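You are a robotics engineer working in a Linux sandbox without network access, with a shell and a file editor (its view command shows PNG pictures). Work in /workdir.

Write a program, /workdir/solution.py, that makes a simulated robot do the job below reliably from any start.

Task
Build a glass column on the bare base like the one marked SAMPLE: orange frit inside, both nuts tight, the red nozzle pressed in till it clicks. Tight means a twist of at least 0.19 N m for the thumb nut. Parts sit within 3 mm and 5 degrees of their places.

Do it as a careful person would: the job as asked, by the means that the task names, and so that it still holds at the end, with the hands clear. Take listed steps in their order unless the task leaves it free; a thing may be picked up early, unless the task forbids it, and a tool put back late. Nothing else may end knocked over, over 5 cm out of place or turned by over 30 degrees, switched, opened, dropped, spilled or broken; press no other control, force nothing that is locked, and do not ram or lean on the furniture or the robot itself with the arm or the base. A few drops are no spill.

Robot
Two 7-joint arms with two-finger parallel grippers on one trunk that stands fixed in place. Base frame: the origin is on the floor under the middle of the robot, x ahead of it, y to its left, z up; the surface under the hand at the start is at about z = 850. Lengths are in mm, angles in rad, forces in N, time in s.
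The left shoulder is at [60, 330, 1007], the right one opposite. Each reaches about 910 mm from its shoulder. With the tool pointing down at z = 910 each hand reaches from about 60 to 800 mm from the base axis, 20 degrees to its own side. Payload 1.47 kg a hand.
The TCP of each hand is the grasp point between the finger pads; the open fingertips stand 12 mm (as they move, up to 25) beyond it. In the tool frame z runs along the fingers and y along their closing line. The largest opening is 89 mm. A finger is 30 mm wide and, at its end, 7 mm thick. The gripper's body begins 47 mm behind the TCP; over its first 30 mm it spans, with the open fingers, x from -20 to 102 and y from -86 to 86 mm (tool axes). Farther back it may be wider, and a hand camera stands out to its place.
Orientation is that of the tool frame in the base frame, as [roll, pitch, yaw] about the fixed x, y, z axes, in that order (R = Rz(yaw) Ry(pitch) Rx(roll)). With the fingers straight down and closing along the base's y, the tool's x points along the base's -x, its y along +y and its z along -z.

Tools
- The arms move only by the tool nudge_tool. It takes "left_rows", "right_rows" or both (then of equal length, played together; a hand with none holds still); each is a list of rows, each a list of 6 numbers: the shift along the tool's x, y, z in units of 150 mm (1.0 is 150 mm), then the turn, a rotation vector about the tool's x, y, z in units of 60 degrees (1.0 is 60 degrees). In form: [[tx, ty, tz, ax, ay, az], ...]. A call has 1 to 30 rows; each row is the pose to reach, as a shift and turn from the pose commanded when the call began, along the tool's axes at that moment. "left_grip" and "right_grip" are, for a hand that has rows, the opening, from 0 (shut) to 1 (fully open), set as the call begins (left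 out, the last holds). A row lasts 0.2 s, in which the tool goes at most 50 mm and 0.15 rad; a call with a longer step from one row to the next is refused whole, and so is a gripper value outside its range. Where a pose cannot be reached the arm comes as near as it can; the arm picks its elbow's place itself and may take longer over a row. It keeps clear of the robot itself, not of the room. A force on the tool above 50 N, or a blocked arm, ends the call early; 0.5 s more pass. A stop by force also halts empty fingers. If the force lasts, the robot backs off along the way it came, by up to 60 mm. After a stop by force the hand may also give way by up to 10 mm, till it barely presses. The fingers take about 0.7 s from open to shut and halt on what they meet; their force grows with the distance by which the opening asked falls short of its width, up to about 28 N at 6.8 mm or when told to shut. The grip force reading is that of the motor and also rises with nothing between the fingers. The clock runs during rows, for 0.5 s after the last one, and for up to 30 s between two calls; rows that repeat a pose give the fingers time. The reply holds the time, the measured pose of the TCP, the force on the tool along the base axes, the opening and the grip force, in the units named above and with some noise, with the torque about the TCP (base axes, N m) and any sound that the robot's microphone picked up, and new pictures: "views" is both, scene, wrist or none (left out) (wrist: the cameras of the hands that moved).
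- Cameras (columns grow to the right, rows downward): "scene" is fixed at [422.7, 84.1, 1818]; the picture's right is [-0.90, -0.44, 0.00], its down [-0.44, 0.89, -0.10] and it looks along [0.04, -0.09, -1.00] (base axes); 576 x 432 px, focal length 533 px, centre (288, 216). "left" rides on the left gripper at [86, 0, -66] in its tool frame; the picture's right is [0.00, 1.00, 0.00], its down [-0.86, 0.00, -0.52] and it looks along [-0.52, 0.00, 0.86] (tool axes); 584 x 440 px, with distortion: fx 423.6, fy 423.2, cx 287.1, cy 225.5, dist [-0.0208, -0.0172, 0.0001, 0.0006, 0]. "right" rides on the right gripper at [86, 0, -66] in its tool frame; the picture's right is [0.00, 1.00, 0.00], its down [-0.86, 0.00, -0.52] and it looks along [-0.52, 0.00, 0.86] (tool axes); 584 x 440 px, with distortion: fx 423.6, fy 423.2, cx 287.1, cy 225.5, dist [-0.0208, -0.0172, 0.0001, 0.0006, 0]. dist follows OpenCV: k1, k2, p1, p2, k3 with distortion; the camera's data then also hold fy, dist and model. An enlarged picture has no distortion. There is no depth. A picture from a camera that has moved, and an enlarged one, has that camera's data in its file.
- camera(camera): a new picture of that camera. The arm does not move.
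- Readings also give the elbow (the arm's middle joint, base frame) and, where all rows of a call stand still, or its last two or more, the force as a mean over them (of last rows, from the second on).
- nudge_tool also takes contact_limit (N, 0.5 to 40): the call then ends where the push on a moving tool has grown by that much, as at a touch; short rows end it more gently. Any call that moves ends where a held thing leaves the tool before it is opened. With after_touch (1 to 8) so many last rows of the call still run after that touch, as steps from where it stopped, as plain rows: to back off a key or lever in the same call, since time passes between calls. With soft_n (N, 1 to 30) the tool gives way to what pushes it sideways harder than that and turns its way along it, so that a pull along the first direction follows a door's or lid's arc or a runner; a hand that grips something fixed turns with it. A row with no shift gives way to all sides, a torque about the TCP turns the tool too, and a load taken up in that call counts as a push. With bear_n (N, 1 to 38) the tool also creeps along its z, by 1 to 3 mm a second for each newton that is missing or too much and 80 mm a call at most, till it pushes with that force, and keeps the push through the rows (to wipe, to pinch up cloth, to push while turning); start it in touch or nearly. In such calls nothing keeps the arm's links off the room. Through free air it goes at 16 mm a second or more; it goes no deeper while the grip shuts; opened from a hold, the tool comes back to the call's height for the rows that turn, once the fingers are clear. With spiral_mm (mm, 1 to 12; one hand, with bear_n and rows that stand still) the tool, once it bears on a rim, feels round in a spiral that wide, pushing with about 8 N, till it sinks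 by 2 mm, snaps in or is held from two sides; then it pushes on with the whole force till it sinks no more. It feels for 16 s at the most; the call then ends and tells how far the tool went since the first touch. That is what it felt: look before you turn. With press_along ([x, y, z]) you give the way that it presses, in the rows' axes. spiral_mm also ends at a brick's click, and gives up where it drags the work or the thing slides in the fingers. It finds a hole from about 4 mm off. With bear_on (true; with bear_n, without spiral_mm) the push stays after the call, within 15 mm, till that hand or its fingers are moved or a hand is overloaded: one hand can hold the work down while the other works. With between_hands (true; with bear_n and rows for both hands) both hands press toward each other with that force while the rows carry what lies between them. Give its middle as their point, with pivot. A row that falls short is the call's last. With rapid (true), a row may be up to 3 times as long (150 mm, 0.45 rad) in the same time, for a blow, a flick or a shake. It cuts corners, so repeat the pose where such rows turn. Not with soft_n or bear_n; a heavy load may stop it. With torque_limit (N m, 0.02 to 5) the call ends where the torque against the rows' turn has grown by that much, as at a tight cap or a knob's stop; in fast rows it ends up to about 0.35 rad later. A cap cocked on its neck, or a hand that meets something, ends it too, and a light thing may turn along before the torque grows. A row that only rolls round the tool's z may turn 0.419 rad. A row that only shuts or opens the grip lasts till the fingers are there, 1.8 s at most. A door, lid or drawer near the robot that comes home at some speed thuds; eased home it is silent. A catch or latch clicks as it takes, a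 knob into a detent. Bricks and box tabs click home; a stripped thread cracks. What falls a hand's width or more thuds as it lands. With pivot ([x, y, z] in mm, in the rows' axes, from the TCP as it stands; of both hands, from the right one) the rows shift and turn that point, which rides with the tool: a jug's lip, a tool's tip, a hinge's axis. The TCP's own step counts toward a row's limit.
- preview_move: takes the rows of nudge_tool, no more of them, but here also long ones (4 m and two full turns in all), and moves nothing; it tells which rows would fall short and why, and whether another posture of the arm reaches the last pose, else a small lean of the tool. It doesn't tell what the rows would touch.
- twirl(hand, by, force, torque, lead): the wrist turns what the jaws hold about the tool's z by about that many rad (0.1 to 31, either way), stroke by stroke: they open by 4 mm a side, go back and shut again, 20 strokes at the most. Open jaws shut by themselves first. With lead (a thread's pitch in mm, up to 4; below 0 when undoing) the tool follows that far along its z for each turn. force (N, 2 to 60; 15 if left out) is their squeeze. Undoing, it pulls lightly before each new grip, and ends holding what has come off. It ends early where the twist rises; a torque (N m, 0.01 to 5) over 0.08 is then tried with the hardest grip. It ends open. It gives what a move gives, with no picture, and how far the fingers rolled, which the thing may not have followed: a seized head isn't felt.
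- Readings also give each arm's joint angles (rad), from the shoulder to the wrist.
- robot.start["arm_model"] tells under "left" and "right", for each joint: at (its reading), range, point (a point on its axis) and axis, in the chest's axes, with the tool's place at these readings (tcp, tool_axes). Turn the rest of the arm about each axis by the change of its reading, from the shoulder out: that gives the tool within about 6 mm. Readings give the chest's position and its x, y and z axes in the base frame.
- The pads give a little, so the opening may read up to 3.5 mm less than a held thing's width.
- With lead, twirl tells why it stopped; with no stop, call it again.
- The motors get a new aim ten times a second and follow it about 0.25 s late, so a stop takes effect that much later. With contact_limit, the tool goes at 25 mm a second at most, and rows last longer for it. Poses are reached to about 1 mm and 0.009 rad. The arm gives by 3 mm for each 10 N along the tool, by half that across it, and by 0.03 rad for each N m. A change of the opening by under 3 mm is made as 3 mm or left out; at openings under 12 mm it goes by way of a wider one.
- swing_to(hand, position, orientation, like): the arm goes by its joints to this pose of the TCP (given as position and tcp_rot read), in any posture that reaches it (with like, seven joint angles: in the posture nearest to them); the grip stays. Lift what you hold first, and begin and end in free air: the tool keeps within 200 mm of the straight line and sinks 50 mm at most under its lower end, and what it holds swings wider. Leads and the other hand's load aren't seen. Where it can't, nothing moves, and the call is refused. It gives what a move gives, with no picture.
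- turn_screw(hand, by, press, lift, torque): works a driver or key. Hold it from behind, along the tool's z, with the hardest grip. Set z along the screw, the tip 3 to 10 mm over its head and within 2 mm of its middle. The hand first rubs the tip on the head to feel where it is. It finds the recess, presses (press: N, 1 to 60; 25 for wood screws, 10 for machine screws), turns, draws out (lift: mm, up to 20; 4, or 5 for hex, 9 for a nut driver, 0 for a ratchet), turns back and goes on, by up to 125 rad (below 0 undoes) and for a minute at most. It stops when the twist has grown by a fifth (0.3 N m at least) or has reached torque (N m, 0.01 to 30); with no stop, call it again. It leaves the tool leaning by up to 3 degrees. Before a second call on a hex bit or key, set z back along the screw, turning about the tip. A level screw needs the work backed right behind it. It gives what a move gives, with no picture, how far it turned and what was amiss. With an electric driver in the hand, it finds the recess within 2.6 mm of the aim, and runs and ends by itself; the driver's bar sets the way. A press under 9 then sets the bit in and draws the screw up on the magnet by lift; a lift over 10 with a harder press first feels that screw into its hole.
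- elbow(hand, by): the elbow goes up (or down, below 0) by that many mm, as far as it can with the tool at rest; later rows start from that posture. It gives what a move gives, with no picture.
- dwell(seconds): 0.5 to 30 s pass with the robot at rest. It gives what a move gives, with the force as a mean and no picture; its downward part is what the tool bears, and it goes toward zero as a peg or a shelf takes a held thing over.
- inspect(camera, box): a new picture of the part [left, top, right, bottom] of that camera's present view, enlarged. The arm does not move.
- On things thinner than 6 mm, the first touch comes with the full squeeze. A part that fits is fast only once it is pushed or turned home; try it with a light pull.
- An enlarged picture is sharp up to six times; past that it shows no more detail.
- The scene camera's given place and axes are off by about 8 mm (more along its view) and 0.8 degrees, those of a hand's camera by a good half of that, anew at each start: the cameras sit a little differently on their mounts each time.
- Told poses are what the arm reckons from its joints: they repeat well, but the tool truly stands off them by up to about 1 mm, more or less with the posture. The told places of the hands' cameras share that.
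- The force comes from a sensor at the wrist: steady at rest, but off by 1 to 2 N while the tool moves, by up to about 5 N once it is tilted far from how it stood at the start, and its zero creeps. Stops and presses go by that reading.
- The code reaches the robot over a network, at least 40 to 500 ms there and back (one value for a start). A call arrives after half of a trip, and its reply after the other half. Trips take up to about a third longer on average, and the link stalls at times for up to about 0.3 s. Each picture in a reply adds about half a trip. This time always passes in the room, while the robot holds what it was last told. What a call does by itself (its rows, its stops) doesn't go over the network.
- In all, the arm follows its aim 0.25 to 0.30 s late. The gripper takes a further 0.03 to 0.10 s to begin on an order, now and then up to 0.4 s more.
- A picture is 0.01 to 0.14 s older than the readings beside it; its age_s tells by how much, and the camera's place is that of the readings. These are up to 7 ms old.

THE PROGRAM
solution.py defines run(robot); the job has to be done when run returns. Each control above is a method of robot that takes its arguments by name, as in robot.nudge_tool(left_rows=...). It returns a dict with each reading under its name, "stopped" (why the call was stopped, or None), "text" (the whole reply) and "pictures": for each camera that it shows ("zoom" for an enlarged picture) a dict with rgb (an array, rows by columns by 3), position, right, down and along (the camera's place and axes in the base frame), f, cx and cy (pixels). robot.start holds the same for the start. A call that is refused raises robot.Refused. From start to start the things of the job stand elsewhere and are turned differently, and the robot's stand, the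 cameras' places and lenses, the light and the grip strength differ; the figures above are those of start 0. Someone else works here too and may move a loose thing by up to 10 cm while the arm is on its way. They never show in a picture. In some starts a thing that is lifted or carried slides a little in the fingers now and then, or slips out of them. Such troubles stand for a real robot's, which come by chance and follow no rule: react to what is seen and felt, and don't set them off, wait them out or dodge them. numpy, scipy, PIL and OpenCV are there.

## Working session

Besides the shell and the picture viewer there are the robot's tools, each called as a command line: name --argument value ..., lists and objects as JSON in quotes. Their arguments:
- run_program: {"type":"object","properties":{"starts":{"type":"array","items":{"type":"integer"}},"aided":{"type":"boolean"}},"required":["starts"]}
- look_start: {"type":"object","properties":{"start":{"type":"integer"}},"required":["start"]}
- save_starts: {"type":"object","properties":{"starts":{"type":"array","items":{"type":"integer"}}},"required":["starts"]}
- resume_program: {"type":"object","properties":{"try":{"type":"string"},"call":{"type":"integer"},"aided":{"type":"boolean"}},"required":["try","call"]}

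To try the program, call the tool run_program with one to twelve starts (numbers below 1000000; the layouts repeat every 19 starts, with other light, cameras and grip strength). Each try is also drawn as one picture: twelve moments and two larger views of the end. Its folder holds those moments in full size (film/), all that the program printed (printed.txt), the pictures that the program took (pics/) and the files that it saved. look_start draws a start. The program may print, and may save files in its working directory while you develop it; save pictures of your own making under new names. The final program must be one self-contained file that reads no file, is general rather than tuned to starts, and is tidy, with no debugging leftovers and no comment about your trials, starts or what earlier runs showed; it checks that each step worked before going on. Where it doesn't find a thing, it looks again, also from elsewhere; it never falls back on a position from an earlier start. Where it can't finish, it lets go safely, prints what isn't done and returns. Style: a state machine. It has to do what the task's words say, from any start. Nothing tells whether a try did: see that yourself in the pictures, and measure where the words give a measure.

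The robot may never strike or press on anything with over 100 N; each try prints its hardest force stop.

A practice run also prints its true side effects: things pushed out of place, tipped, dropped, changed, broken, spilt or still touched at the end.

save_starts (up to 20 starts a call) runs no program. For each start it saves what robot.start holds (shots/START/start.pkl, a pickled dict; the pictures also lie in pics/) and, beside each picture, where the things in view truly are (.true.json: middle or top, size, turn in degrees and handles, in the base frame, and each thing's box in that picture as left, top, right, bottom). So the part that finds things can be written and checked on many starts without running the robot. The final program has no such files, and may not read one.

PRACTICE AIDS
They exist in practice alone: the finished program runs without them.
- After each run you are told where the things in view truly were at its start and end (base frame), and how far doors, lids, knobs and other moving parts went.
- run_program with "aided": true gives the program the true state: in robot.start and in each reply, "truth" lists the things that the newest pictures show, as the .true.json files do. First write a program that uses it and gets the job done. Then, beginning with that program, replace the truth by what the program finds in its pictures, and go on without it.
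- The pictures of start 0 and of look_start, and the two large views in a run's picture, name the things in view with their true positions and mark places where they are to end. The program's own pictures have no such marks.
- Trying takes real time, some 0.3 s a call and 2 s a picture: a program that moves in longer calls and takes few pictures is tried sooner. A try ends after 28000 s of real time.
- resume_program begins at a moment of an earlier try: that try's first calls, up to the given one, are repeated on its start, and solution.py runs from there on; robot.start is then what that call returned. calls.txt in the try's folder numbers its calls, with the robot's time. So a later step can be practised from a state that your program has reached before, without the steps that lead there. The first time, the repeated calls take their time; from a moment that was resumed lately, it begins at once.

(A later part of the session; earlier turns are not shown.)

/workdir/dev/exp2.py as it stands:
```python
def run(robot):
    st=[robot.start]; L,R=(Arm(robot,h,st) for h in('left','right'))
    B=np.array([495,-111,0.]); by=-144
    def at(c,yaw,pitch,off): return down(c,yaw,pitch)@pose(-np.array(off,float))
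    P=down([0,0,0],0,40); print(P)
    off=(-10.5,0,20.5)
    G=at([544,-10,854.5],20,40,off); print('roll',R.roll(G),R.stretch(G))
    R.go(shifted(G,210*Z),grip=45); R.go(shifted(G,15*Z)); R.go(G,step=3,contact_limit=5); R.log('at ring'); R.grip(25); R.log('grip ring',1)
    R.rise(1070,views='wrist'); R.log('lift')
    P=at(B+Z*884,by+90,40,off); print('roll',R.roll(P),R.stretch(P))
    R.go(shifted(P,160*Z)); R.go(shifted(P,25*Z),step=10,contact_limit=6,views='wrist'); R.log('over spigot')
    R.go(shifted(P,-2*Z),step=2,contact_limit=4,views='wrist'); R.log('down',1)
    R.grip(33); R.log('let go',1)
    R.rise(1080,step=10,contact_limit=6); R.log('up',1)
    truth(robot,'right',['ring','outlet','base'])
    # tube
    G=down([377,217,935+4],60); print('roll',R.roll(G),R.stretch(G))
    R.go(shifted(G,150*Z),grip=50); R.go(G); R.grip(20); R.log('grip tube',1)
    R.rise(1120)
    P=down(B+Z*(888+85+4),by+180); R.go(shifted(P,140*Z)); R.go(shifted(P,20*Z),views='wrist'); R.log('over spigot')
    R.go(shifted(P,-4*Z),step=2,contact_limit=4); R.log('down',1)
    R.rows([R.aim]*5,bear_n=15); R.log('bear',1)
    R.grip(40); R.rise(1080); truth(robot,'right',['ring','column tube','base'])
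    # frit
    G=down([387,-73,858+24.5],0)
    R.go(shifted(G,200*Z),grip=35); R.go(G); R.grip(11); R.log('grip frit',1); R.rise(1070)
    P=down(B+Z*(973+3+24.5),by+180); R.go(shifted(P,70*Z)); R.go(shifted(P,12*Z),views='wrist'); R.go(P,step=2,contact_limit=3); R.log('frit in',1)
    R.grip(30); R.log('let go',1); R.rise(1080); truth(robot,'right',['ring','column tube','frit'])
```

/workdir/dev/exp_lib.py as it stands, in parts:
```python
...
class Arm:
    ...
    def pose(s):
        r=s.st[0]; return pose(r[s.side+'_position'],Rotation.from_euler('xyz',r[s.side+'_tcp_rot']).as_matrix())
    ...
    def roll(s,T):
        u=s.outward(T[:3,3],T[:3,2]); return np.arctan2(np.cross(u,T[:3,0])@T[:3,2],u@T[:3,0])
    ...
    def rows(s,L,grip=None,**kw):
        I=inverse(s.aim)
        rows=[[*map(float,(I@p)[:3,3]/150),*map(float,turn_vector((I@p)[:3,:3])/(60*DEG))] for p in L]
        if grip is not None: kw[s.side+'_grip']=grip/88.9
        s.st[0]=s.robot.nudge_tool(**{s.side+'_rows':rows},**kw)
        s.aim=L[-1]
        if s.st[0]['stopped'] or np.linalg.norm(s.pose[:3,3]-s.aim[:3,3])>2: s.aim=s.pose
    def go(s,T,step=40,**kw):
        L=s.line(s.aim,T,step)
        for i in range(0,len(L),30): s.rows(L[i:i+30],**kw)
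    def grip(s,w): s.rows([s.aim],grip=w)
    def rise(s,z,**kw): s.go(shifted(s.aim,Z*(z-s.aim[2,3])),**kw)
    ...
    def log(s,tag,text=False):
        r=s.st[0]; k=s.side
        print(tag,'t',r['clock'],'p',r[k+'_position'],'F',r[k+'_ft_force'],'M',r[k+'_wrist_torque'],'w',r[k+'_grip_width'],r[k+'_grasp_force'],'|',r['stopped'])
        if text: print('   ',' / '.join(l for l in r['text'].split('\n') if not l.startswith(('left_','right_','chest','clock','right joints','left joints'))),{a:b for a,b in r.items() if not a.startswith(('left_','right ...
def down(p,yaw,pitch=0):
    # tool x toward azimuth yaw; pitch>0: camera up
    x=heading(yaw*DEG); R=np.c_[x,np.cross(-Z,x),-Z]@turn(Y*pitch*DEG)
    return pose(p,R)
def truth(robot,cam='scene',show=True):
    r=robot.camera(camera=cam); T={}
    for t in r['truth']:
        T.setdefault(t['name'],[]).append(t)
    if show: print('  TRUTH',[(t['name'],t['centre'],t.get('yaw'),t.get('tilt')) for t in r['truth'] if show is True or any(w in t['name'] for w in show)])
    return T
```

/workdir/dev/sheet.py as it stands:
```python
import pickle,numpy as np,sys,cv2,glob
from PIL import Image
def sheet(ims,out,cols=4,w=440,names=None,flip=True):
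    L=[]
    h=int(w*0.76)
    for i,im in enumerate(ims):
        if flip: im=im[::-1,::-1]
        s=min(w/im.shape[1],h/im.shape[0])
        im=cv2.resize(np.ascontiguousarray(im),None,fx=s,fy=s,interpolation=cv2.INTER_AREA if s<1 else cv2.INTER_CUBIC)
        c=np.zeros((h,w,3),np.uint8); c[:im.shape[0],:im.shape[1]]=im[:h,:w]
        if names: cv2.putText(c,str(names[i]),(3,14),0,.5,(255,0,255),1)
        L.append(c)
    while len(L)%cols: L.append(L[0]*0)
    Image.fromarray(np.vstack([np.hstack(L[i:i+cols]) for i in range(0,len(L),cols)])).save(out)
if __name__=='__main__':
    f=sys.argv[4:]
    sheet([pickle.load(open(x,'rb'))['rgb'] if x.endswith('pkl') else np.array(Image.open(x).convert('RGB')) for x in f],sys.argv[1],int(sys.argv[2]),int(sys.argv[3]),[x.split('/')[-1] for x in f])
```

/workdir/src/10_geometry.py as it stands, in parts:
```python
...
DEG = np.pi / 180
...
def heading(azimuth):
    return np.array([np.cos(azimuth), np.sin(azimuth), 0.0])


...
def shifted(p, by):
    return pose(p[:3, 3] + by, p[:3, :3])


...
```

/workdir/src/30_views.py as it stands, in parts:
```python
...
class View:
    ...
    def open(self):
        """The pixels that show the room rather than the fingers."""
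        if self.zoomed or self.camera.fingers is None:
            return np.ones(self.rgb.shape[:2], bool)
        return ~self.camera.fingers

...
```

resume_program --try "011_start3" --call 12 --aided true

```text
start 3: the program ran to its end; ended at 94 s after 32 calls; force stops 0; side effects: none; picture: runs/012_start3/film.png
truly, at the start (base frame, mm): column base middle [495.0, -111.0, 927.0], turned -144.0 degrees; outlet block middle [391.0, -271.0, 866.0], turned -103.0 degrees; seal ring middle [544.0, -10.0, 854.0], turned 58.0 degrees; column tube middle [377.0, 217.0, 892.0], turned 143.0 degrees; frit middle [387.0, -73.0, 858.0], turned -52.0 degrees; inlet block middle [314.0, -43.0, 862.0], turned 29.0 degrees; thumb nut middle [552.0, 218.0, 858.0], turned -156.0 degrees; thumb nut middle [346.0, 73.0, 858.0], turned 45.0 degrees; inlet nozzle middle [503.0, -220.0, 865.0], turned 53.0 degrees; column parts board middle [487.0, 84.0, 858.0], turned -83.0 degrees; tube cap middle [650.0, 300.0, 964.0], turned 175.0 degrees; beaker middle [660.0, -20.0, 898.0], turned -90.0 degrees; beaker middle [680.0, 80.0, 886.0], turned -90.0 degrees; tube cap middle [650.0, 342.0, 964.0], turned 175.0 degrees; sample tube middle [650.0, 300.0, 910.0], turned 175.0 degrees; tube rack middle [650.0, 300.0, 877.0], turned -90.0 degrees
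truly, at the end (base frame, mm): column base middle [495.0, -111.0, 927.0], turned -144.0 degrees; outlet block middle [495.0, -111.0, 880.0], turned -144.0 degrees; seal ring middle [544.0, -10.0, 854.0], turned 58.0 degrees; column tube middle [495.0, -111.0, 922.0], turned 119.0 degrees; frit middle [496.0, -111.0, 904.0], turned -34.0 degrees; inlet block middle [314.0, -43.0, 862.0], turned 29.0 degrees; thumb nut middle [552.0, 218.0, 858.0], turned -156.0 degrees; thumb nut middle [346.0, 73.0, 858.0], turned 45.0 degrees; inlet nozzle middle [503.0, -220.0, 865.0], turned 53.0 degrees; dial middle [680.0, -130.0, 898.0], turned to 0.0 degrees (shut 0.0, open 355.0); beaker middle [660.0, -20.0, 898.0], turned -90.0 degrees; kitchen timer middle [680.0, -130.0, 867.0], turned -90.0 degrees; column parts board middle [491.0, 78.0, 858.0], turned -83.0 degrees; sponge middle [650.0, -240.0, 866.0]; beaker middle [680.0, 80.0, 886.0], turned -90.0 degrees; heater dial middle [820.0, -112.0, 883.0], turned to 0.0 degrees (shut 0.0, open 140.0)
truly, parts that move: dial turns from 0 (shut) to 355 (open) degrees: 0 at the start, 0 to 0 on the way, 0 at the end; balance switch turns from 0 (shut) to 24 (open) degrees: -0 at the start, -0 to -0 on the way, -0 at the end; heater switch turns from 0 (shut) to 24 (open) degrees: -0 at the start, -0 to -0 on the way, -0 at the end; heater dial turns from 0 (shut) to 140 (open) degrees: 0 at the start, 0 to 0 on the way, 0 at the end
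43224345 362.69671669630515
at ring t 31.9 p [540.4, -11.8, 893.8] F [0.7, -0.5, 2.4] M [0.03, 0.0, -0.03] w 45.2 0.0 | stopped in row 3 (right hand): the force on the tool changed by as much as was asked; the commanded pose now lies on the row's line, as far along as the tool got
grip ring t 33.1 p [539.9, -10.7, 894.7] F [1.1, 0.8, 3.5] M [0.09, 0.01, -0.01] w 25.2 0.8 | None
     
lift t 34.7 p [539.7, -9.7, 1069.5] F [-0.1, -0.2, 0.2] M [0.02, 0.0, 0.01] w 24.7 0.1 | None
roll 1.5883111190261134 422.9438276506005
over spigot t 43.9 p [493.2, -106.9, 931.1] F [0.1, 0.3, 0.4] M [0.01, 0.04, -0.03] w 24.7 0.0 | None
down t 47.5 p [493.7, -106.8, 909.1] F [0.0, 0.2, 0.8] M [-0.01, 0.06, -0.05] w 25.2 0.7 | stopped in row 13 (right hand): the force on the tool changed by as much as was asked; the commanded pose now lies on the row's line, as far along as the tool got
    stopped in row 13 (right hand): the force on the tool changed by as much as was asked; the commanded pose now lies on the row's line, as far along as the tool got 
let go t 48.9 p [492.8, -107.8, 909.0] F [-2.4, -1.4, 1.2] M [0.0, 0.05, -0.06] w 32.5 0.0 | None
     
up t 56.5 p [493.0, -106.7, 1080.4] F [0.1, 0.5, 0.0] M [-0.05, 0.01, -0.06] w 33.3 0.1 | None
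     
  TRUTH [('column base', [495.0, -111.0, 927.0], -144.0, 0), ('outlet block', [495.0, -111.0, 880.0], -144.0, 0), ('seal ring', [544.0, -10.0, 854.0], 58.0, 0)]
roll -0.0016292726819433028 584.3098974702467
grip tube t 64.4 p [376.8, 216.5, 937.8] F [-0.3, 0.1, 0.2] M [-0.02, -0.02, 0.0] w 23.7 11.5 | None
     
over spigot t 70.3 p [495.0, -110.7, 997.4] F [-0.2, 0.4, -0.1] M [-0.05, -0.05, -0.01] w 23.7 11.7 | None
down t 73.7 p [495.8, -110.9, 972.8] F [0.0, 0.0, -0.4] M [0.0, 0.0, 0.0] w 23.7 10.8 | None
     
bear t 75.5 p [496.6, -110.4, 960.4] F [-1.2, -0.6, 7.5] M [-0.02, 0.02, 0.02] w 23.7 11.6 | None
     
  TRUTH [('column base', [495.0, -111.0, 927.0], -144.0, 0), ('seal ring', [544.0, -10.0, 854.0], 58.0, 0), ('column tube', [495.0, -111.0, 922.0], 119.0, 0)]
grip frit t 84.4 p [386.8, -72.9, 883.4] F [-0.2, 0.1, 0.1] M [-0.01, -0.03, -0.01] w 14.3 8.5 | None
     
frit in t 91.5 p [495.2, -111.3, 1001.2] F [0.1, 0.1, 0.2] M [-0.02, 0.01, 0.01] w 14.3 8.4 | None
     
let go t 92.7 p [495.3, -111.3, 1001.3] F [0.1, 0.0, 0.2] M [0.0, 0.01, 0.0] w 29.6 0.1 | None
     
  TRUTH [('seal ring', [544.0, -10.0, 854.0], 58.0, 0), ('column tube', [495.0, -111.0, 922.0], 119.0, 0), ('frit', [496.0, -111.0, 904.0], -34.0, 0)]
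```

```bash
cd /workdir && python3 - <<'E'
s=open('dev/exp2.py').read()
s=s.replace("    P=down([0,0,0],0,40); print(P)\n","").replace("off=(-10.5,0,20.5)","off=(-13.1,0,22.4)").replace("[544,-10,854.5],20,40","[544,-10,854.3],90,40").replace("210*Z),grip=45","210*Z),grip=38")
s+='''
    # inlet
    G=down([314,-43,864+24.5],29); print('roll',R.roll(G))
    R.go(shifted(G,190*Z),grip=50); R.go(G); R.grip(0); R.log('grip inlet',1); R.rise(1070)
    P=down(B+Z*(1005+30.5+4),by+180); R.go(shifted(P,30*Z)); R.go(P,views='wrist'); R.log('over rods')
    R.go(shifted(P,-16*Z),step=2,contact_limit=4); R.log('down',1)
    R.go(shifted(P,-24*Z),step=1,contact_limit=4); R.log('down',1)
    R.rows([R.aim]*8,bear_n=15); R.log('bear',1)
    R.grip(45); R.rise(1080,views='wrist'); truth(robot,'right',['ring','column','frit','block'])
'''
open('dev/exp2.py','w').write(s)
E
cat src/10_geometry.py dev/exp_lib.py dev/exp2.py > solution.py
```

```text
(no output)
```

resume_program --try "011_start3" --call 12 --aided true

```text
start 3: the program ran to its end; ended at 118 s after 44 calls; force stops 1, the hardest at 50 N; side effects: none; picture: runs/013_start3/film.png
truly, at the start (base frame, mm): column base middle [495.0, -111.0, 927.0], turned -144.0 degrees; outlet block middle [391.0, -271.0, 866.0], turned -103.0 degrees; seal ring middle [544.0, -10.0, 854.0], turned 58.0 degrees; column tube middle [377.0, 217.0, 892.0], turned 143.0 degrees; frit middle [387.0, -73.0, 858.0], turned -52.0 degrees; inlet block middle [314.0, -43.0, 862.0], turned 29.0 degrees; thumb nut middle [552.0, 218.0, 858.0], turned -156.0 degrees; thumb nut middle [346.0, 73.0, 858.0], turned 45.0 degrees; inlet nozzle middle [503.0, -220.0, 865.0], turned 53.0 degrees; column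 parts board middle [487.0, 84.0, 858.0], turned -83.0 degrees; tube cap middle [650.0, 300.0, 964.0], turned 175.0 degrees; beaker middle [660.0, -20.0, 898.0], turned -90.0 degrees; beaker middle [680.0, 80.0, 886.0], turned -90.0 degrees; tube cap middle [650.0, 342.0, 964.0], turned 175.0 degrees; sample tube middle [650.0, 300.0, 910.0], turned 175.0 degrees; tube rack middle [650.0, 300.0, 877.0], turned -90.0 degrees
truly, at the end (base frame, mm): column base middle [495.0, -111.0, 927.0], turned -144.0 degrees; outlet block middle [495.0, -112.0, 880.0], turned -144.0 degrees; seal ring middle [544.0, -10.0, 854.0], turned 58.0 degrees; inlet block middle [497.0, -109.0, 1009.0], turned 36.0 degrees; thumb nut middle [552.0, 218.0, 858.0], turned -156.0 degrees; thumb nut middle [346.0, 73.0, 858.0], turned 45.0 degrees; inlet nozzle middle [503.0, -220.0, 865.0], turned 53.0 degrees; dial middle [680.0, -130.0, 898.0], turned to 0.0 degrees (shut 0.0, open 355.0); beaker middle [660.0, -20.0, 898.0], turned -90.0 degrees; sponge middle [650.0, -240.0, 866.0]; column parts board middle [487.0, 84.0, 858.0], turned -83.0 degrees; beaker middle [680.0, 80.0, 886.0], turned -90.0 degrees; tube cap middle [650.0, 300.0, 964.0], turned 175.0 degrees
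truly, parts that move: dial turns from 0 (shut) to 355 (open) degrees: 0 at the start, 0 to 0 on the way, 0 at the end
[0.0, 0.02, 0.01] w 14.3 8.3 | None
    stops so far: 1, the hardest at 50 N {'stops so far': '1, the hardest at 50 N'}
frit in t 96.5 p [495.2, -110.5, 1001.1] F [-0.1, 0.0, -0.2] M [0.01, -0.02, 0.0] w 14.3 8.0 | None
    stops so far: 1, the hardest at 50 N {'stops so far': '1, the hardest at 50 N'}
let go t 97.7 p [495.2, -110.5, 1001.1] F [0.0, 0.0, 0.0] M [-0.01, -0.01, 0.0] w 29.6 0.1 | None
    stops so far: 1, the hardest at 50 N {'stops so far': '1, the hardest at 50 N'}
  TRUTH [('seal ring', [544.0, -10.0, 854.0], 58.0, 0), ('column tube', [495.0, -112.0, 922.0], 117.0, 0), ('frit', [494.0, -111.0, 904.0], 28.0, 0)]
roll 0.34017534688081486
grip inlet t 103.9 p [312.8, -42.9, 889.4] F [0.1, 0.1, 0.3] M [0.02, 0.01, 0.0] w 32.0 27.2 | None
    stops so far: 1, the hardest at 50 N {'stops so far': '1, the hardest at 50 N'}
over rods t 108.6 p [494.6, -110.5, 1039.9] F [-0.1, 0.3, -0.6] M [-0.04, -0.03, 0.0] w 32.0 27.5 | None
down t 110.5 p [494.9, -110.3, 1036.4] F [0.0, 0.0, 0.3] M [0.02, -0.05, 0.0] w 32.0 27.5 | stopped in row 5 (right hand): the force on the tool changed by as much as was asked; the commanded pose now lies on the row's line, as far along as the tool got
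    stops so far: 1, the hardest at 50 N / stopped in row 5 (right hand): the force on the tool changed by as much as was asked; the commanded pose now lies on the row's line, as far along as the tool got {'stops so far': '1, the hardest at 50 N'}
down t 112.2 p [495.1, -110.2, 1036.4] F [0.2, 0.0, 0.4] M [0.02, -0.03, 0.0] w 32.0 27.9 | stopped in row 4 (right hand): the force on the tool changed by as much as was asked; the commanded pose now lies on the row's line, as far along as the tool got
    stops so far: 1, the hardest at 50 N / stopped in row 4 (right hand): the force on the tool changed by as much as was asked; the commanded pose now lies on the row's line, as far along as the tool got {'stops so far': '1, the hardest at 50 N'}
bear t 114.5 p [495.4, -109.9, 1036.3] F [-3.8, -2.3, 13.7] M [-0.13, 0.18, 0.0] w 32.0 28.0 | None
    stops so far: 1, the hardest at 50 N {'stops so far': '1, the hardest at 50 N'}
  TRUTH [('column base', [495.0, -111.0, 927.0], -144.0, 0), ('outlet block', [495.0, -112.0, 880.0], -144.0, 0), ('seal ring', [544.0, -10.0, 854.0], 58.0, 0), ('column tube', [495.0, -112.0, 922.0], 117.0, 0), ('frit', [494.0, -111.0, 904.0], 28.0, 0), ('inlet block', [497.0, -109.0, 1009.0], 36.0, 0), ('column parts board', [487.0, 84.0, 858.0], -83.0, 0)]
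```

```bash
cd /workdir && head -14 runs/013_start3/printed.txt | cut -c1-330; ls runs/013_start3/pics; python3 dev/sheet.py v/a.png 3 500 $(ls runs/013_start3/pics/*right.png | tail -9)
```

```text
roll -1.2513771272335936 437.04425933882396
at ring t 32.9 p [546.6, -11.6, 953.3] F [-0.7, 0.0, 0.1] M [-0.01, -0.08, -0.06] w 38.0 0.0 | stopped in row 3 (right hand): the force on the tool changed by as much as was asked; the commanded pose now lies on the row's line, as far along as the tool got
grip ring t 34.1 p [546.4, -11.6, 954.0] F [0.1, 1.8, 0.7] M [-0.13, -0.01, -0.05] w 25.2 0.1 | None
    stops so far: 1, the hardest at 50 N {'stops so far': '1, the hardest at 50 N'}
lift t 35.5 p [546.9, -14.0, 1069.6] F [-0.4, 0.1, -0.5] M [0.04, -0.05, -0.05] w 25.2 0.1 | None
roll 1.5829029475168754 423.46263388299724
over spigot t 46.7 p [491.9, -107.3, 935.1] F [0.2, 0.4, 0.2] M [-0.02, 0.03, -0.04] w 25.2 0.0 | None
down t 50.2 p [492.4, -106.6, 909.0] F [0.0, -0.1, 2.0] M [-0.02, -0.01, -0.05] w 24.7 0.1 | None
    stops so far: 1, the hardest at 50 N {'stops so far': '1, the hardest at 50 N'}
let go t 51.6 p [491.5, -106.4, 908.8] F [0.4, -0.6, 2.7] M [-0.01, -0.03, -0.03] w 32.8 0.0 | None
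    stops so far: 1, the hardest at 50 N {'stops so far': '1, the hardest at 50 N'}
up t 59.3 p [492.3, -107.0, 1080.9] F [0.2, 0.3, 0.0] M [-0.03, 0.02, -0.05] w 33.3 0.1 | None
    stops so far: 1, the hardest at 50 N {'stops so far': '1, the hardest at 50 N'}
  TRUTH [('column base', [495.0, -111.0, 927.0], -144.0, 0), ('outlet block', [495.0, -111.0, 880.0], -144.0, 0), ('seal ring', [544.0, -10.0, 854.0], 58.0, 0)]
023_right.json
023_right.png
026_right.json
026_right.png
028_right.json
028_right.png
032_right.json
032_right.png
040_right.json
040_right.png
046_right.json
046_right.png
054_right.json
054_right.png
059_right.json
059_right.png
066_right.json
066_right.png
073_right.json
073_right.png
074_right.json
074_right.png
```

View /workdir/v/a.png

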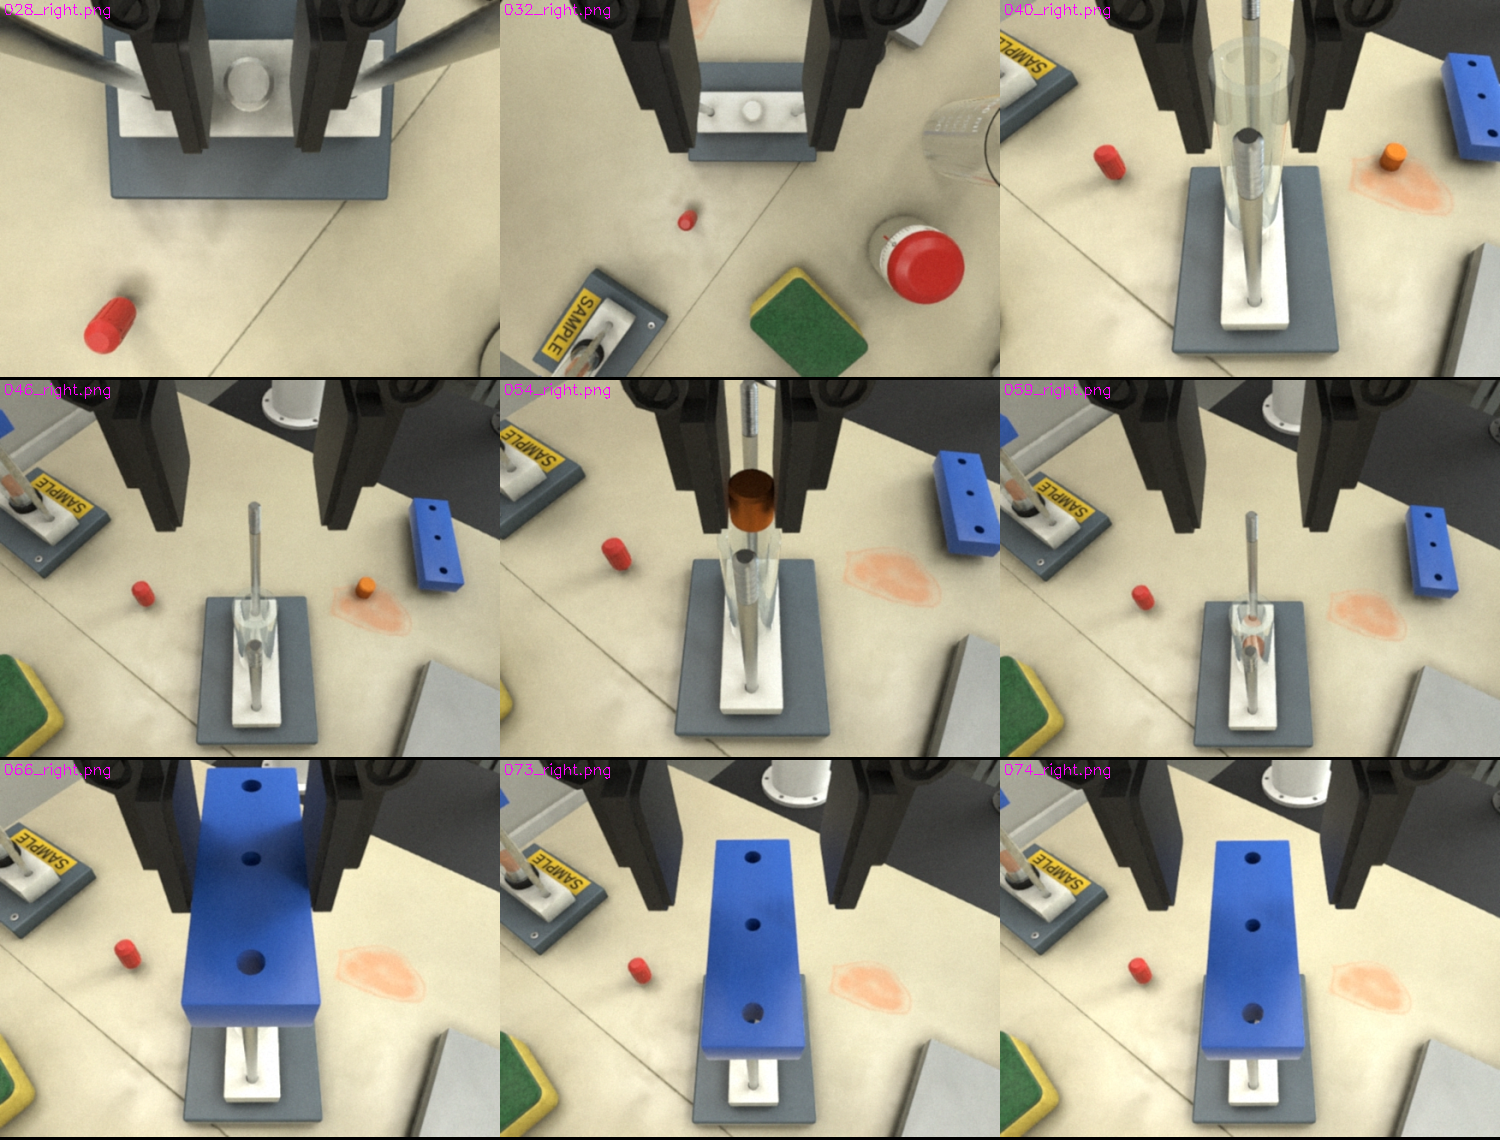

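```bash
cd /workdir && python3 - <<'E'
s=open('dev/exp2.py').read()
s=s.replace("[544,-10,854.3],90,40","[544,-10,855.3],-83,40")
s=s.replace("""    R.go(shifted(P,-24*Z),step=1,contact_limit=4); R.log('down',1)""","""    if st[0]['stopped']: R.rows([R.aim]*3,bear_n=8,spiral_mm=4); R.log('spiral',1)
    R.go(shifted(P,-24*Z),step=1,contact_limit=4); R.log('down',1)""")
open('dev/exp2.py','w').write(s)
s=open('dev/exp_lib.py').read()
a=s.index("        if text: print"); b=s.index("def down")
s=s[:a].replace("'|',r['stopped'])","'|',(r['stopped'] or '').replace('the force on the tool changed by as much as was asked; the commanded pose now lies on the row\\'s line, as far along as the tool got','TOUCH'),{a:b for a,b in r.items() if not a.startswith(('left_','right_','chest','clock','text','pictures','truth','stopped','right joints','left joints','taken'))} or '')")+s[b:]
open('dev/exp_lib.py','w').write(s)
E
cat src/10_geometry.py dev/exp_lib.py dev/exp2.py > solution.py
```

```text
(no output)
```

resume_program --try "011_start3" --call 12 --aided true

```text
start 3: the program ran to its end; ended at 128 s after 45 calls; force stops 0; side effects: none; picture: runs/014_start3/film.png
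truly, at the start (base frame, mm): column base middle [495.0, -111.0, 927.0], turned -144.0 degrees; outlet block middle [391.0, -271.0, 866.0], turned -103.0 degrees; seal ring middle [544.0, -10.0, 854.0], turned 58.0 degrees; column tube middle [377.0, 217.0, 892.0], turned 143.0 degrees; frit middle [387.0, -73.0, 858.0], turned -52.0 degrees; inlet block middle [314.0, -43.0, 862.0], turned 29.0 degrees; thumb nut middle [552.0, 218.0, 858.0], turned -156.0 degrees; thumb nut middle [346.0, 73.0, 858.0], turned 45.0 degrees; inlet nozzle middle [503.0, -220.0, 865.0], turned 53.0 degrees; column parts board middle [487.0, 84.0, 858.0], turned -83.0 degrees; tube cap middle [650.0, 300.0, 964.0], turned 175.0 degrees; beaker middle [660.0, -20.0, 898.0], turned -90.0 degrees; beaker middle [680.0, 80.0, 886.0], turned -90.0 degrees; tube cap middle [650.0, 342.0, 964.0], turned 175.0 degrees; sample tube middle [650.0, 300.0, 910.0], turned 175.0 degrees; tube rack middle [650.0, 300.0, 877.0], turned -90.0 degrees
truly, at the end (base frame, mm): column base middle [495.0, -111.0, 927.0], turned -144.0 degrees; outlet block middle [495.0, -111.0, 880.0], turned -144.0 degrees; seal ring middle [572.0, -66.0, 854.0], turned 56.0 degrees; inlet block middle [495.0, -111.0, 969.0], turned 36.0 degrees; thumb nut middle [552.0, 218.0, 858.0], turned -156.0 degrees; thumb nut middle [346.0, 73.0, 858.0], turned 45.0 degrees; inlet nozzle middle [503.0, -220.0, 865.0], turned 53.0 degrees; dial middle [680.0, -130.0, 898.0], turned to 0.0 degrees (shut 0.0, open 355.0); beaker middle [660.0, -20.0, 898.0], turned -90.0 degrees; sponge middle [650.0, -240.0, 866.0]; column parts board middle [487.0, 84.0, 858.0], turned -83.0 degrees; beaker middle [680.0, 80.0, 886.0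], turned -90.0 degrees
truly, parts that move: dial turns from 0 (shut) to 355 (open) degrees: 0 at the start, 0 to 0 on the way, 0 at the end
[491.8, -108.1, 1080.0] F [0.2, 0.5, 0.0] M [-0.04, 0.01, -0.06] w 33.3 0.2 |  
  TRUTH [('column base', [495.0, -111.0, 927.0], -144.0, 0), ('outlet block', [495.0, -111.0, 880.0], -144.0, 0), ('seal ring', [572.0, -66.0, 854.0], 56.0, 0)]
roll -0.0016292726819433028 584.3098974702467
grip tube t 67.0 p [377.5, 216.5, 940.1] F [0.5, 0.1, -0.1] M [0.0, 0.06, 0.0] w 23.7 11.8 |  
over spigot t 72.6 p [494.3, -111.9, 997.4] F [0.1, 0.6, -0.7] M [-0.1, 0.02, 0.0] w 23.7 10.6 |  
down t 76.0 p [494.6, -111.6, 973.4] F [-0.1, 0.1, -0.5] M [-0.02, -0.03, 0.0] w 23.7 11.0 |  
bear t 77.8 p [495.8, -110.6, 962.0] F [-0.9, -0.9, 7.8] M [0.0, 0.0, 0.03] w 23.7 11.0 |  
  TRUTH [('column base', [495.0, -111.0, 927.0], -144.0, 0), ('seal ring', [572.0, -66.0, 854.0], 56.0, 0), ('column tube', [495.0, -111.0, 922.0], 119.0, 0)]
grip frit t 86.8 p [386.0, -72.9, 883.0] F [-0.2, 0.0, -0.2] M [0.0, -0.03, 0.0] w 14.3 8.6 |  
frit in t 93.6 p [493.9, -110.8, 1000.9] F [-0.1, 0.0, 0.1] M [0.0, -0.02, 0.0] w 14.3 7.8 |  
let go t 94.8 p [494.0, -110.8, 1001.0] F [0.0, 0.0, 0.2] M [0.01, 0.0, 0.0] w 29.6 0.1 |  
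  TRUTH [('seal ring', [572.0, -66.0, 854.0], 56.0, 0), ('column tube', [495.0, -111.0, 922.0], 119.0, 0), ('frit', [495.0, -111.0, 904.0], 16.0, 0)]
roll 0.34017534688081486
grip inlet t 101.2 p [313.0, -42.9, 889.0] F [0.1, 0.0, 0.1] M [-0.02, -0.01, 0.0] w 32.0 27.7 |  
over rods t 107.4 p [494.4, -111.1, 1040.3] F [-0.1, 0.2, -0.3] M [-0.03, -0.02, -0.01] w 32.0 28.1 |  
down t 109.4 p [494.4, -110.8, 1036.2] F [0.0, 0.4, 0.3] M [-0.04, -0.04, 0.0] w 32.0 28.6 | stopped in row 5 (right hand): TOUCH 
spiral t 117.3 p [493.5, -112.2, 996.4] F [-0.5, 0.3, 0.8] M [-0.03, -0.04, 0.0] w 32.0 28.5 | stopped in row 3 (right hand): it sank and bears again, or is held from two sides; the commanded pose is now the measured one {'the right tool went since the first touch': [-0.9, -1.2, -39.9]}
down t 120.4 p [493.9, -112.0, 1005.9] F [-0.9, -1.2, -0.4] M [0.01, -0.02, 0.0] w 32.0 28.2 | stopped in row 12 (right hand): TOUCH 
bear t 122.8 p [494.0, -112.2, 996.3] F [-7.2, -5.7, 14.6] M [-0.04, 0.24, -0.03] w 32.0 27.7 |  
  TRUTH [('column base', [495.0, -111.0, 927.0], -144.0, 0), ('outlet block', [495.0, -111.0, 880.0], -144.0, 0), ('seal ring', [572.0, -66.0, 854.0], 56.0, 0), ('column tube', [495.0, -111.0, 922.0], 119.0, 0), ('frit', [496.0, -111.0, 904.0], 16.0, 0), ('inlet block', [495.0, -111.0, 969.0], 36.0, 0), ('column parts board', [487.0, 84.0, 858.0], -83.0, 0)]
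```

```bash
cd /workdir && head -8 runs/014_start3/printed.txt | cut -c1-330; python3 dev/sheet.py v/a.png 3 500 $(ls runs/014_start3/pics/*right.png | head -3)
```

```text
roll 2.068998334660181 606.2461113298875
at ring t 34.4 p [542.8, -5.9, 880.7] F [0.2, 0.3, 0.2] M [-0.01, 0.03, -0.02] w 38.0 0.0 |  
grip ring t 35.6 p [542.8, -6.0, 880.9] F [0.3, 0.4, 0.3] M [-0.01, 0.03, -0.03] w 25.2 0.1 |  
lift t 37.6 p [542.6, -6.5, 1046.0] F [0.3, 0.3, -0.2] M [-0.05, 0.03, -0.04] w 25.2 0.1 |  {'right hand out of reach, approached as far as the arm can': 'row 4 (row 4: the arm is stretched; short by 24.0 mm and 0.0 rad)'}
roll 1.5829029475168754 423.46263388299724
over spigot t 46.0 p [492.3, -107.5, 934.6] F [0.1, 0.0, 0.1] M [0.02, 0.02, -0.01] w 25.2 0.0 |  
down t 49.9 p [492.7, -107.2, 909.0] F [0.2, 0.5, 1.1] M [-0.03, 0.06, -0.06] w 25.2 0.3 | stopped in row 13 (right hand): TOUCH 
let go t 51.3 p [492.2, -107.6, 909.0] F [-0.7, 0.2, 0.4] M [-0.03, 0.02, -0.04] w 32.8 0.0 |  
```

View /workdir/v/a.png

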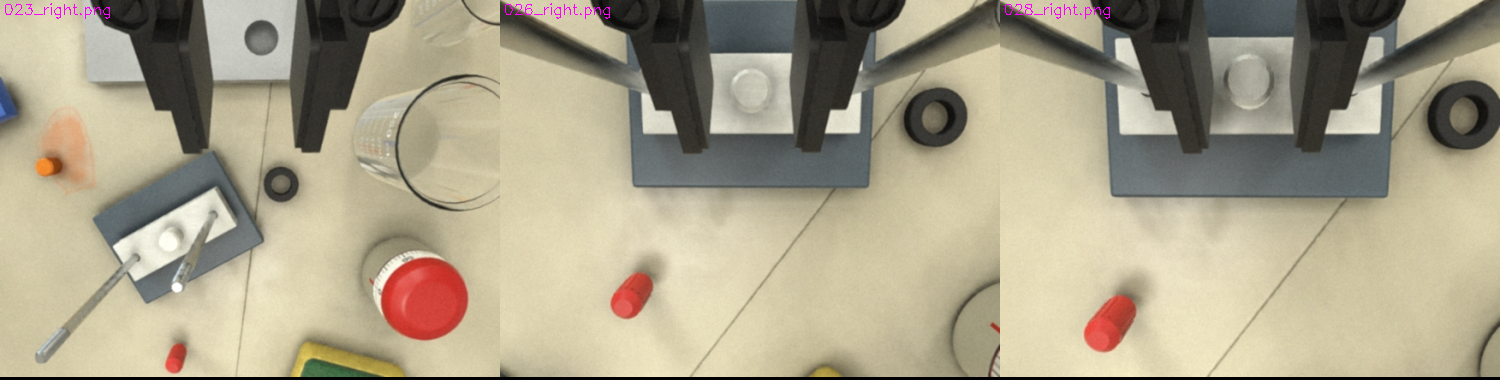

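```bash
cd /workdir && sed -i 's/\[544,-10,855.3\],-83,40/[572,-66,855.3],-55,40/' dev/exp2.py && sed -i "s/    R.go(shifted(P,-24\*Z),step=1,contact_limit=4); R.log('down',1)/    else: R.go(shifted(P,-40*Z),step=1,contact_limit=4); R.log('down',1)/" dev/exp2.py && cat src/10_geometry.py dev/exp_lib.py dev/exp2.py > solution.py; sed -n 12,24p runs/014_start3/calls.txt
```

```text
12 26.8 s nudge_tool
13 30.6 s nudge_tool
14 32.6 s nudge_tool
15 34.4 s nudge_tool
16 35.6 s nudge_tool
17 37.6 s nudge_tool
18 39.8 s nudge_tool
19 46.0 s nudge_tool
20 49.9 s nudge_tool
21 51.3 s nudge_tool
22 58.9 s nudge_tool
23 59.1 s camera
24 63.2 s nudge_tool
```

resume_program --try "014_start3" --call 22 --aided true

```text
start 3: the program ran to its end; ended at 146 s after 44 calls; force stops 0; side effects: none; picture: runs/015_start3/film.png
truly, at the start (base frame, mm): column base middle [495.0, -111.0, 927.0], turned -144.0 degrees; outlet block middle [391.0, -271.0, 866.0], turned -103.0 degrees; seal ring middle [544.0, -10.0, 854.0], turned 58.0 degrees; column tube middle [377.0, 217.0, 892.0], turned 143.0 degrees; frit middle [387.0, -73.0, 858.0], turned -52.0 degrees; inlet block middle [314.0, -43.0, 862.0], turned 29.0 degrees; thumb nut middle [552.0, 218.0, 858.0], turned -156.0 degrees; thumb nut middle [346.0, 73.0, 858.0], turned 45.0 degrees; inlet nozzle middle [503.0, -220.0, 865.0], turned 53.0 degrees; column parts board middle [487.0, 84.0, 858.0], turned -83.0 degrees; tube cap middle [650.0, 300.0, 964.0], turned 175.0 degrees; beaker middle [660.0, -20.0, 898.0], turned -90.0 degrees; beaker middle [680.0, 80.0, 886.0], turned -90.0 degrees; tube cap middle [650.0, 342.0, 964.0], turned 175.0 degrees; sample tube middle [650.0,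 300.0, 910.0], turned 175.0 degrees; tube rack middle [650.0, 300.0, 877.0], turned -90.0 degrees
truly, at the end (base frame, mm): column base middle [495.0, -111.0, 927.0], turned -144.0 degrees; outlet block middle [494.0, -111.0, 880.0], turned -144.0 degrees; inlet block middle [495.0, -111.0, 977.0], turned 35.0 degrees; thumb nut middle [552.0, 218.0, 858.0], turned -156.0 degrees; thumb nut middle [346.0, 73.0, 858.0], turned 45.0 degrees; inlet nozzle middle [503.0, -220.0, 865.0], turned 53.0 degrees; dial middle [680.0, -130.0, 898.0], turned to 0.0 degrees (shut 0.0, open 355.0); beaker middle [660.0, -20.0, 898.0], turned -90.0 degrees; sponge middle [650.0, -240.0, 866.0]; column parts board middle [487.0, 84.0, 858.0], turned -83.0 degrees; beaker middle [680.0, 80.0, 886.0], turned -90.0 degrees
truly, parts that move: dial turns from 0 (shut) to 355 (open) degrees: 0 at the start, 0 to 0 on the way, 0 at the end; heater dial turns from 0 (shut) to 140 (open) degrees: 0 at the start, 0 to 0 on the way, 0 at the end
7.0, 908.9] F [-0.6, -0.4, 2.6] M [-0.04, 0.02, -0.06] w 32.5 0.2 |  
up t 86.8 p [492.6, -107.4, 1080.1] F [-0.2, 0.0, -0.1] M [0.0, -0.03, 0.0] w 32.8 0.0 |  
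  TRUTH [('column base', [495.0, -111.0, 927.0], -144.0, 0), ('outlet block', [495.0, -111.0, 880.0], -144.0, 0), ('seal ring', [495.0, -111.0, 884.0], 57.0, 0)]
roll -0.0016292726819433028 584.3098974702467
grip tube t 94.4 p [377.9, 217.6, 939.5] F [0.0, 0.0, 0.3] M [0.0, -0.02, -0.01] w 23.7 9.7 |  
over spigot t 100.2 p [493.9, -110.7, 996.1] F [0.3, 0.4, -0.2] M [-0.03, 0.03, -0.01] w 23.7 10.4 |  
down t 102.9 p [494.5, -110.2, 985.3] F [0.1, 0.0, -0.4] M [0.01, 0.01, -0.01] w 23.7 9.8 | stopped in row 9 (right hand): TOUCH 
bear t 104.7 p [495.5, -110.2, 970.4] F [-0.2, -0.4, 7.1] M [-0.01, -0.05, 0.04] w 23.7 10.4 |  
  TRUTH [('column base', [495.0, -111.0, 927.0], -144.0, 0), ('seal ring', [494.0, -111.0, 884.0], 57.0, 0), ('column tube', [494.0, -111.0, 930.0], 118.0, 0)]
grip frit t 113.2 p [387.0, -73.3, 882.3] F [-0.3, 0.0, 0.3] M [0.01, -0.06, 0.0] w 14.3 8.7 |  
frit in t 119.9 p [495.1, -110.9, 999.8] F [-0.1, 0.1, 0.1] M [-0.01, -0.02, 0.0] w 14.3 8.1 |  
let go t 121.1 p [495.1, -110.9, 999.8] F [-0.1, 0.2, 0.1] M [-0.02, -0.02, 0.0] w 29.6 0.0 |  
  TRUTH [('seal ring', [494.0, -111.0, 884.0], 57.0, 0), ('column tube', [494.0, -111.0, 930.0], 118.0, 0), ('frit', [495.0, -110.0, 904.0], -27.0, 0)]
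roll 0.34017534688081486
grip inlet t 127.5 p [313.7, -43.1, 888.5] F [-0.2, 0.1, 0.2] M [0.02, -0.02, 0.0] w 32.0 28.3 |  
over rods t 132.1 p [494.6, -111.3, 1039.5] F [-0.3, -0.2, -0.4] M [0.02, -0.05, 0.0] w 32.0 28.1 |  
down t 134.0 p [495.0, -111.5, 1035.6] F [0.3, 0.2, 0.3] M [-0.01, 0.04, 0.0] w 32.0 27.6 | stopped in row 5 (right hand): TOUCH 
spiral t 139.3 p [493.7, -112.0, 1003.3] F [0.0, 0.3, 1.4] M [0.0, -0.01, 0.01] w 32.0 27.5 | stopped in row 3 (right hand): it sank and bears again, or is held from two sides; the commanded pose is now the measured one {'the right tool went since the first touch': [-1.2, -0.9, -32.2]}
bear t 141.7 p [494.4, -111.9, 1002.4] F [-4.8, -2.1, 14.8] M [-0.18, 0.26, 0.0] w 32.0 27.5 |  
  TRUTH [('column base', [495.0, -111.0, 927.0], -144.0, 0), ('outlet block', [494.0, -111.0, 880.0], -144.0, 0), ('seal ring', [494.0, -111.0, 884.0], 57.0, 0), ('column tube', [494.0, -110.0, 930.0], 118.0, 0), ('frit', [495.0, -110.0, 904.0], -27.0, 0), ('inlet block', [495.0, -111.0, 977.0], 35.0, 0), ('column parts board', [487.0, 84.0, 858.0], -83.0, 0)]
```

```bash
cd /workdir && head -9 runs/015_start3/printed.txt | cut -c1-250; python3 dev/sheet.py v/a.png 3 500 $(ls runs/015_start3/pics/*right.png | head -6)
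```

```text
roll 1.6147522848965135 506.0641745286413
at ring t 63.7 p [570.1, -61.7, 881.1] F [0.0, 0.4, 0.1] M [-0.03, -0.01, -0.02] w 38.0 0.0 |  
grip ring t 64.9 p [570.0, -61.8, 880.9] F [0.1, 0.4, 0.1] M [-0.02, 0.02, -0.04] w 25.5 0.9 |  
lift t 66.5 p [569.9, -62.5, 1069.6] F [0.2, 0.4, -0.5] M [-0.06, 0.0, -0.04] w 25.5 0.3 |  
roll 1.5829029475168754 423.46263388299724
over spigot t 74.2 p [492.5, -107.0, 934.8] F [0.2, 0.3, 0.3] M [-0.01, 0.03, -0.04] w 25.5 1.1 |  
down t 77.7 p [492.6, -107.0, 909.2] F [-0.5, -0.5, 2.9] M [-0.01, 0.03, -0.01] w 26.0 2.0 |  
let go t 79.1 p [492.4, -107.0, 908.9] F [-0.6, -0.4, 2.6] M [-0.04, 0.02, -0.06] w 32.5 0.2 |  
up t 86.8 p [492.6, -107.4, 1080.1] F [-0.2, 0.0, -0.1] M [0.0, -0.03, 0.0] w 32.8 0.0 |  
```

View /workdir/v/a.png

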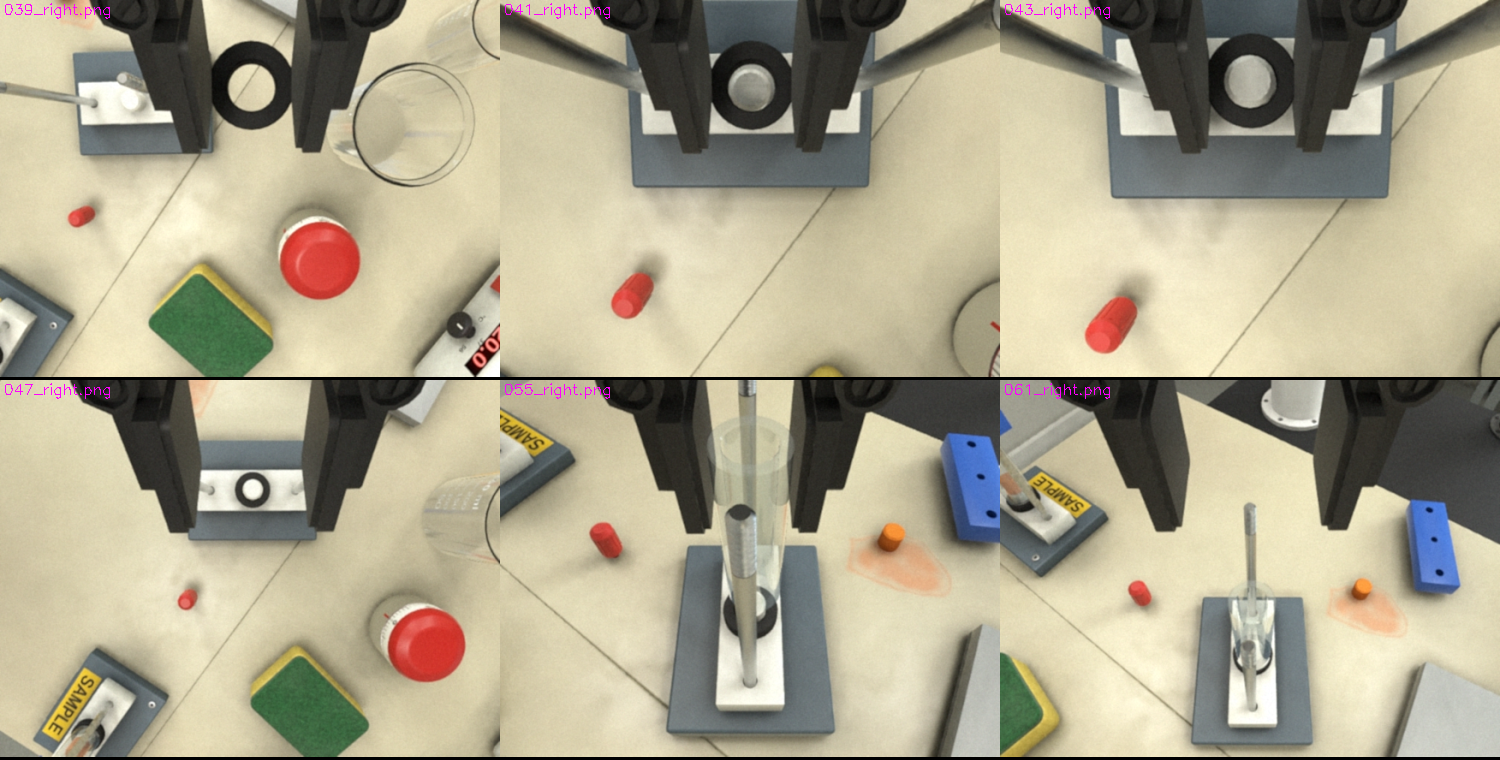

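```bash
cd /workdir && cat > dev/exp3.py <<'E'
def run(robot):
    st=[robot.start]; L,R=(Arm(robot,h,st) for h in('left','right'))
    B=np.array([494.6,-111,0.]); by=-144
    G=down([346,73,853+24.5],36)
    R.go(shifted(G,200*Z),grip=45); R.go(shifted(G,40*Z)); T=truth(robot,'right',['nut'])
    c=min((t['centre'] for t in T['thumb nut']),key=lambda c:np.hypot(c[0]-346,c[1]-73)); G=down([c[0],c[1],877.5],36)
    R.go(shifted(G,40*Z)); R.go(G); R.grip(20); R.log('grip nut'); off=R.pose[:3,3]-G[:3,3]
    R.rise(1070)
    P=down(B+33*heading(36*DEG)+Z*(1005+27.5)+off,36); R.go(shifted(P,35*Z)); R.go(shifted(P,8*Z),views='wrist'); R.log('over rod')
    R.go(shifted(P,-14*Z),step=1,contact_limit=3); R.log('down')
    R.rows([R.aim]*3,bear_n=8,spiral_mm=3,views='wrist'); R.log('spiral')
    for i in range(5):
        st[0]=robot.twirl(hand='right',by=31,lead=1,torque=0.3); R.aim=R.pose; R.log('twirl')
        truth(robot,'right',['nut','base'])
        if st[0]['stopped']: break
E
cat src/10_geometry.py dev/exp_lib.py dev/exp3.py > solution.py; tail -3 runs/015_start3/calls.txt
```

```text
64 143.8 s nudge_tool
65 144.9 s nudge_tool
66 145.4 s camera
```

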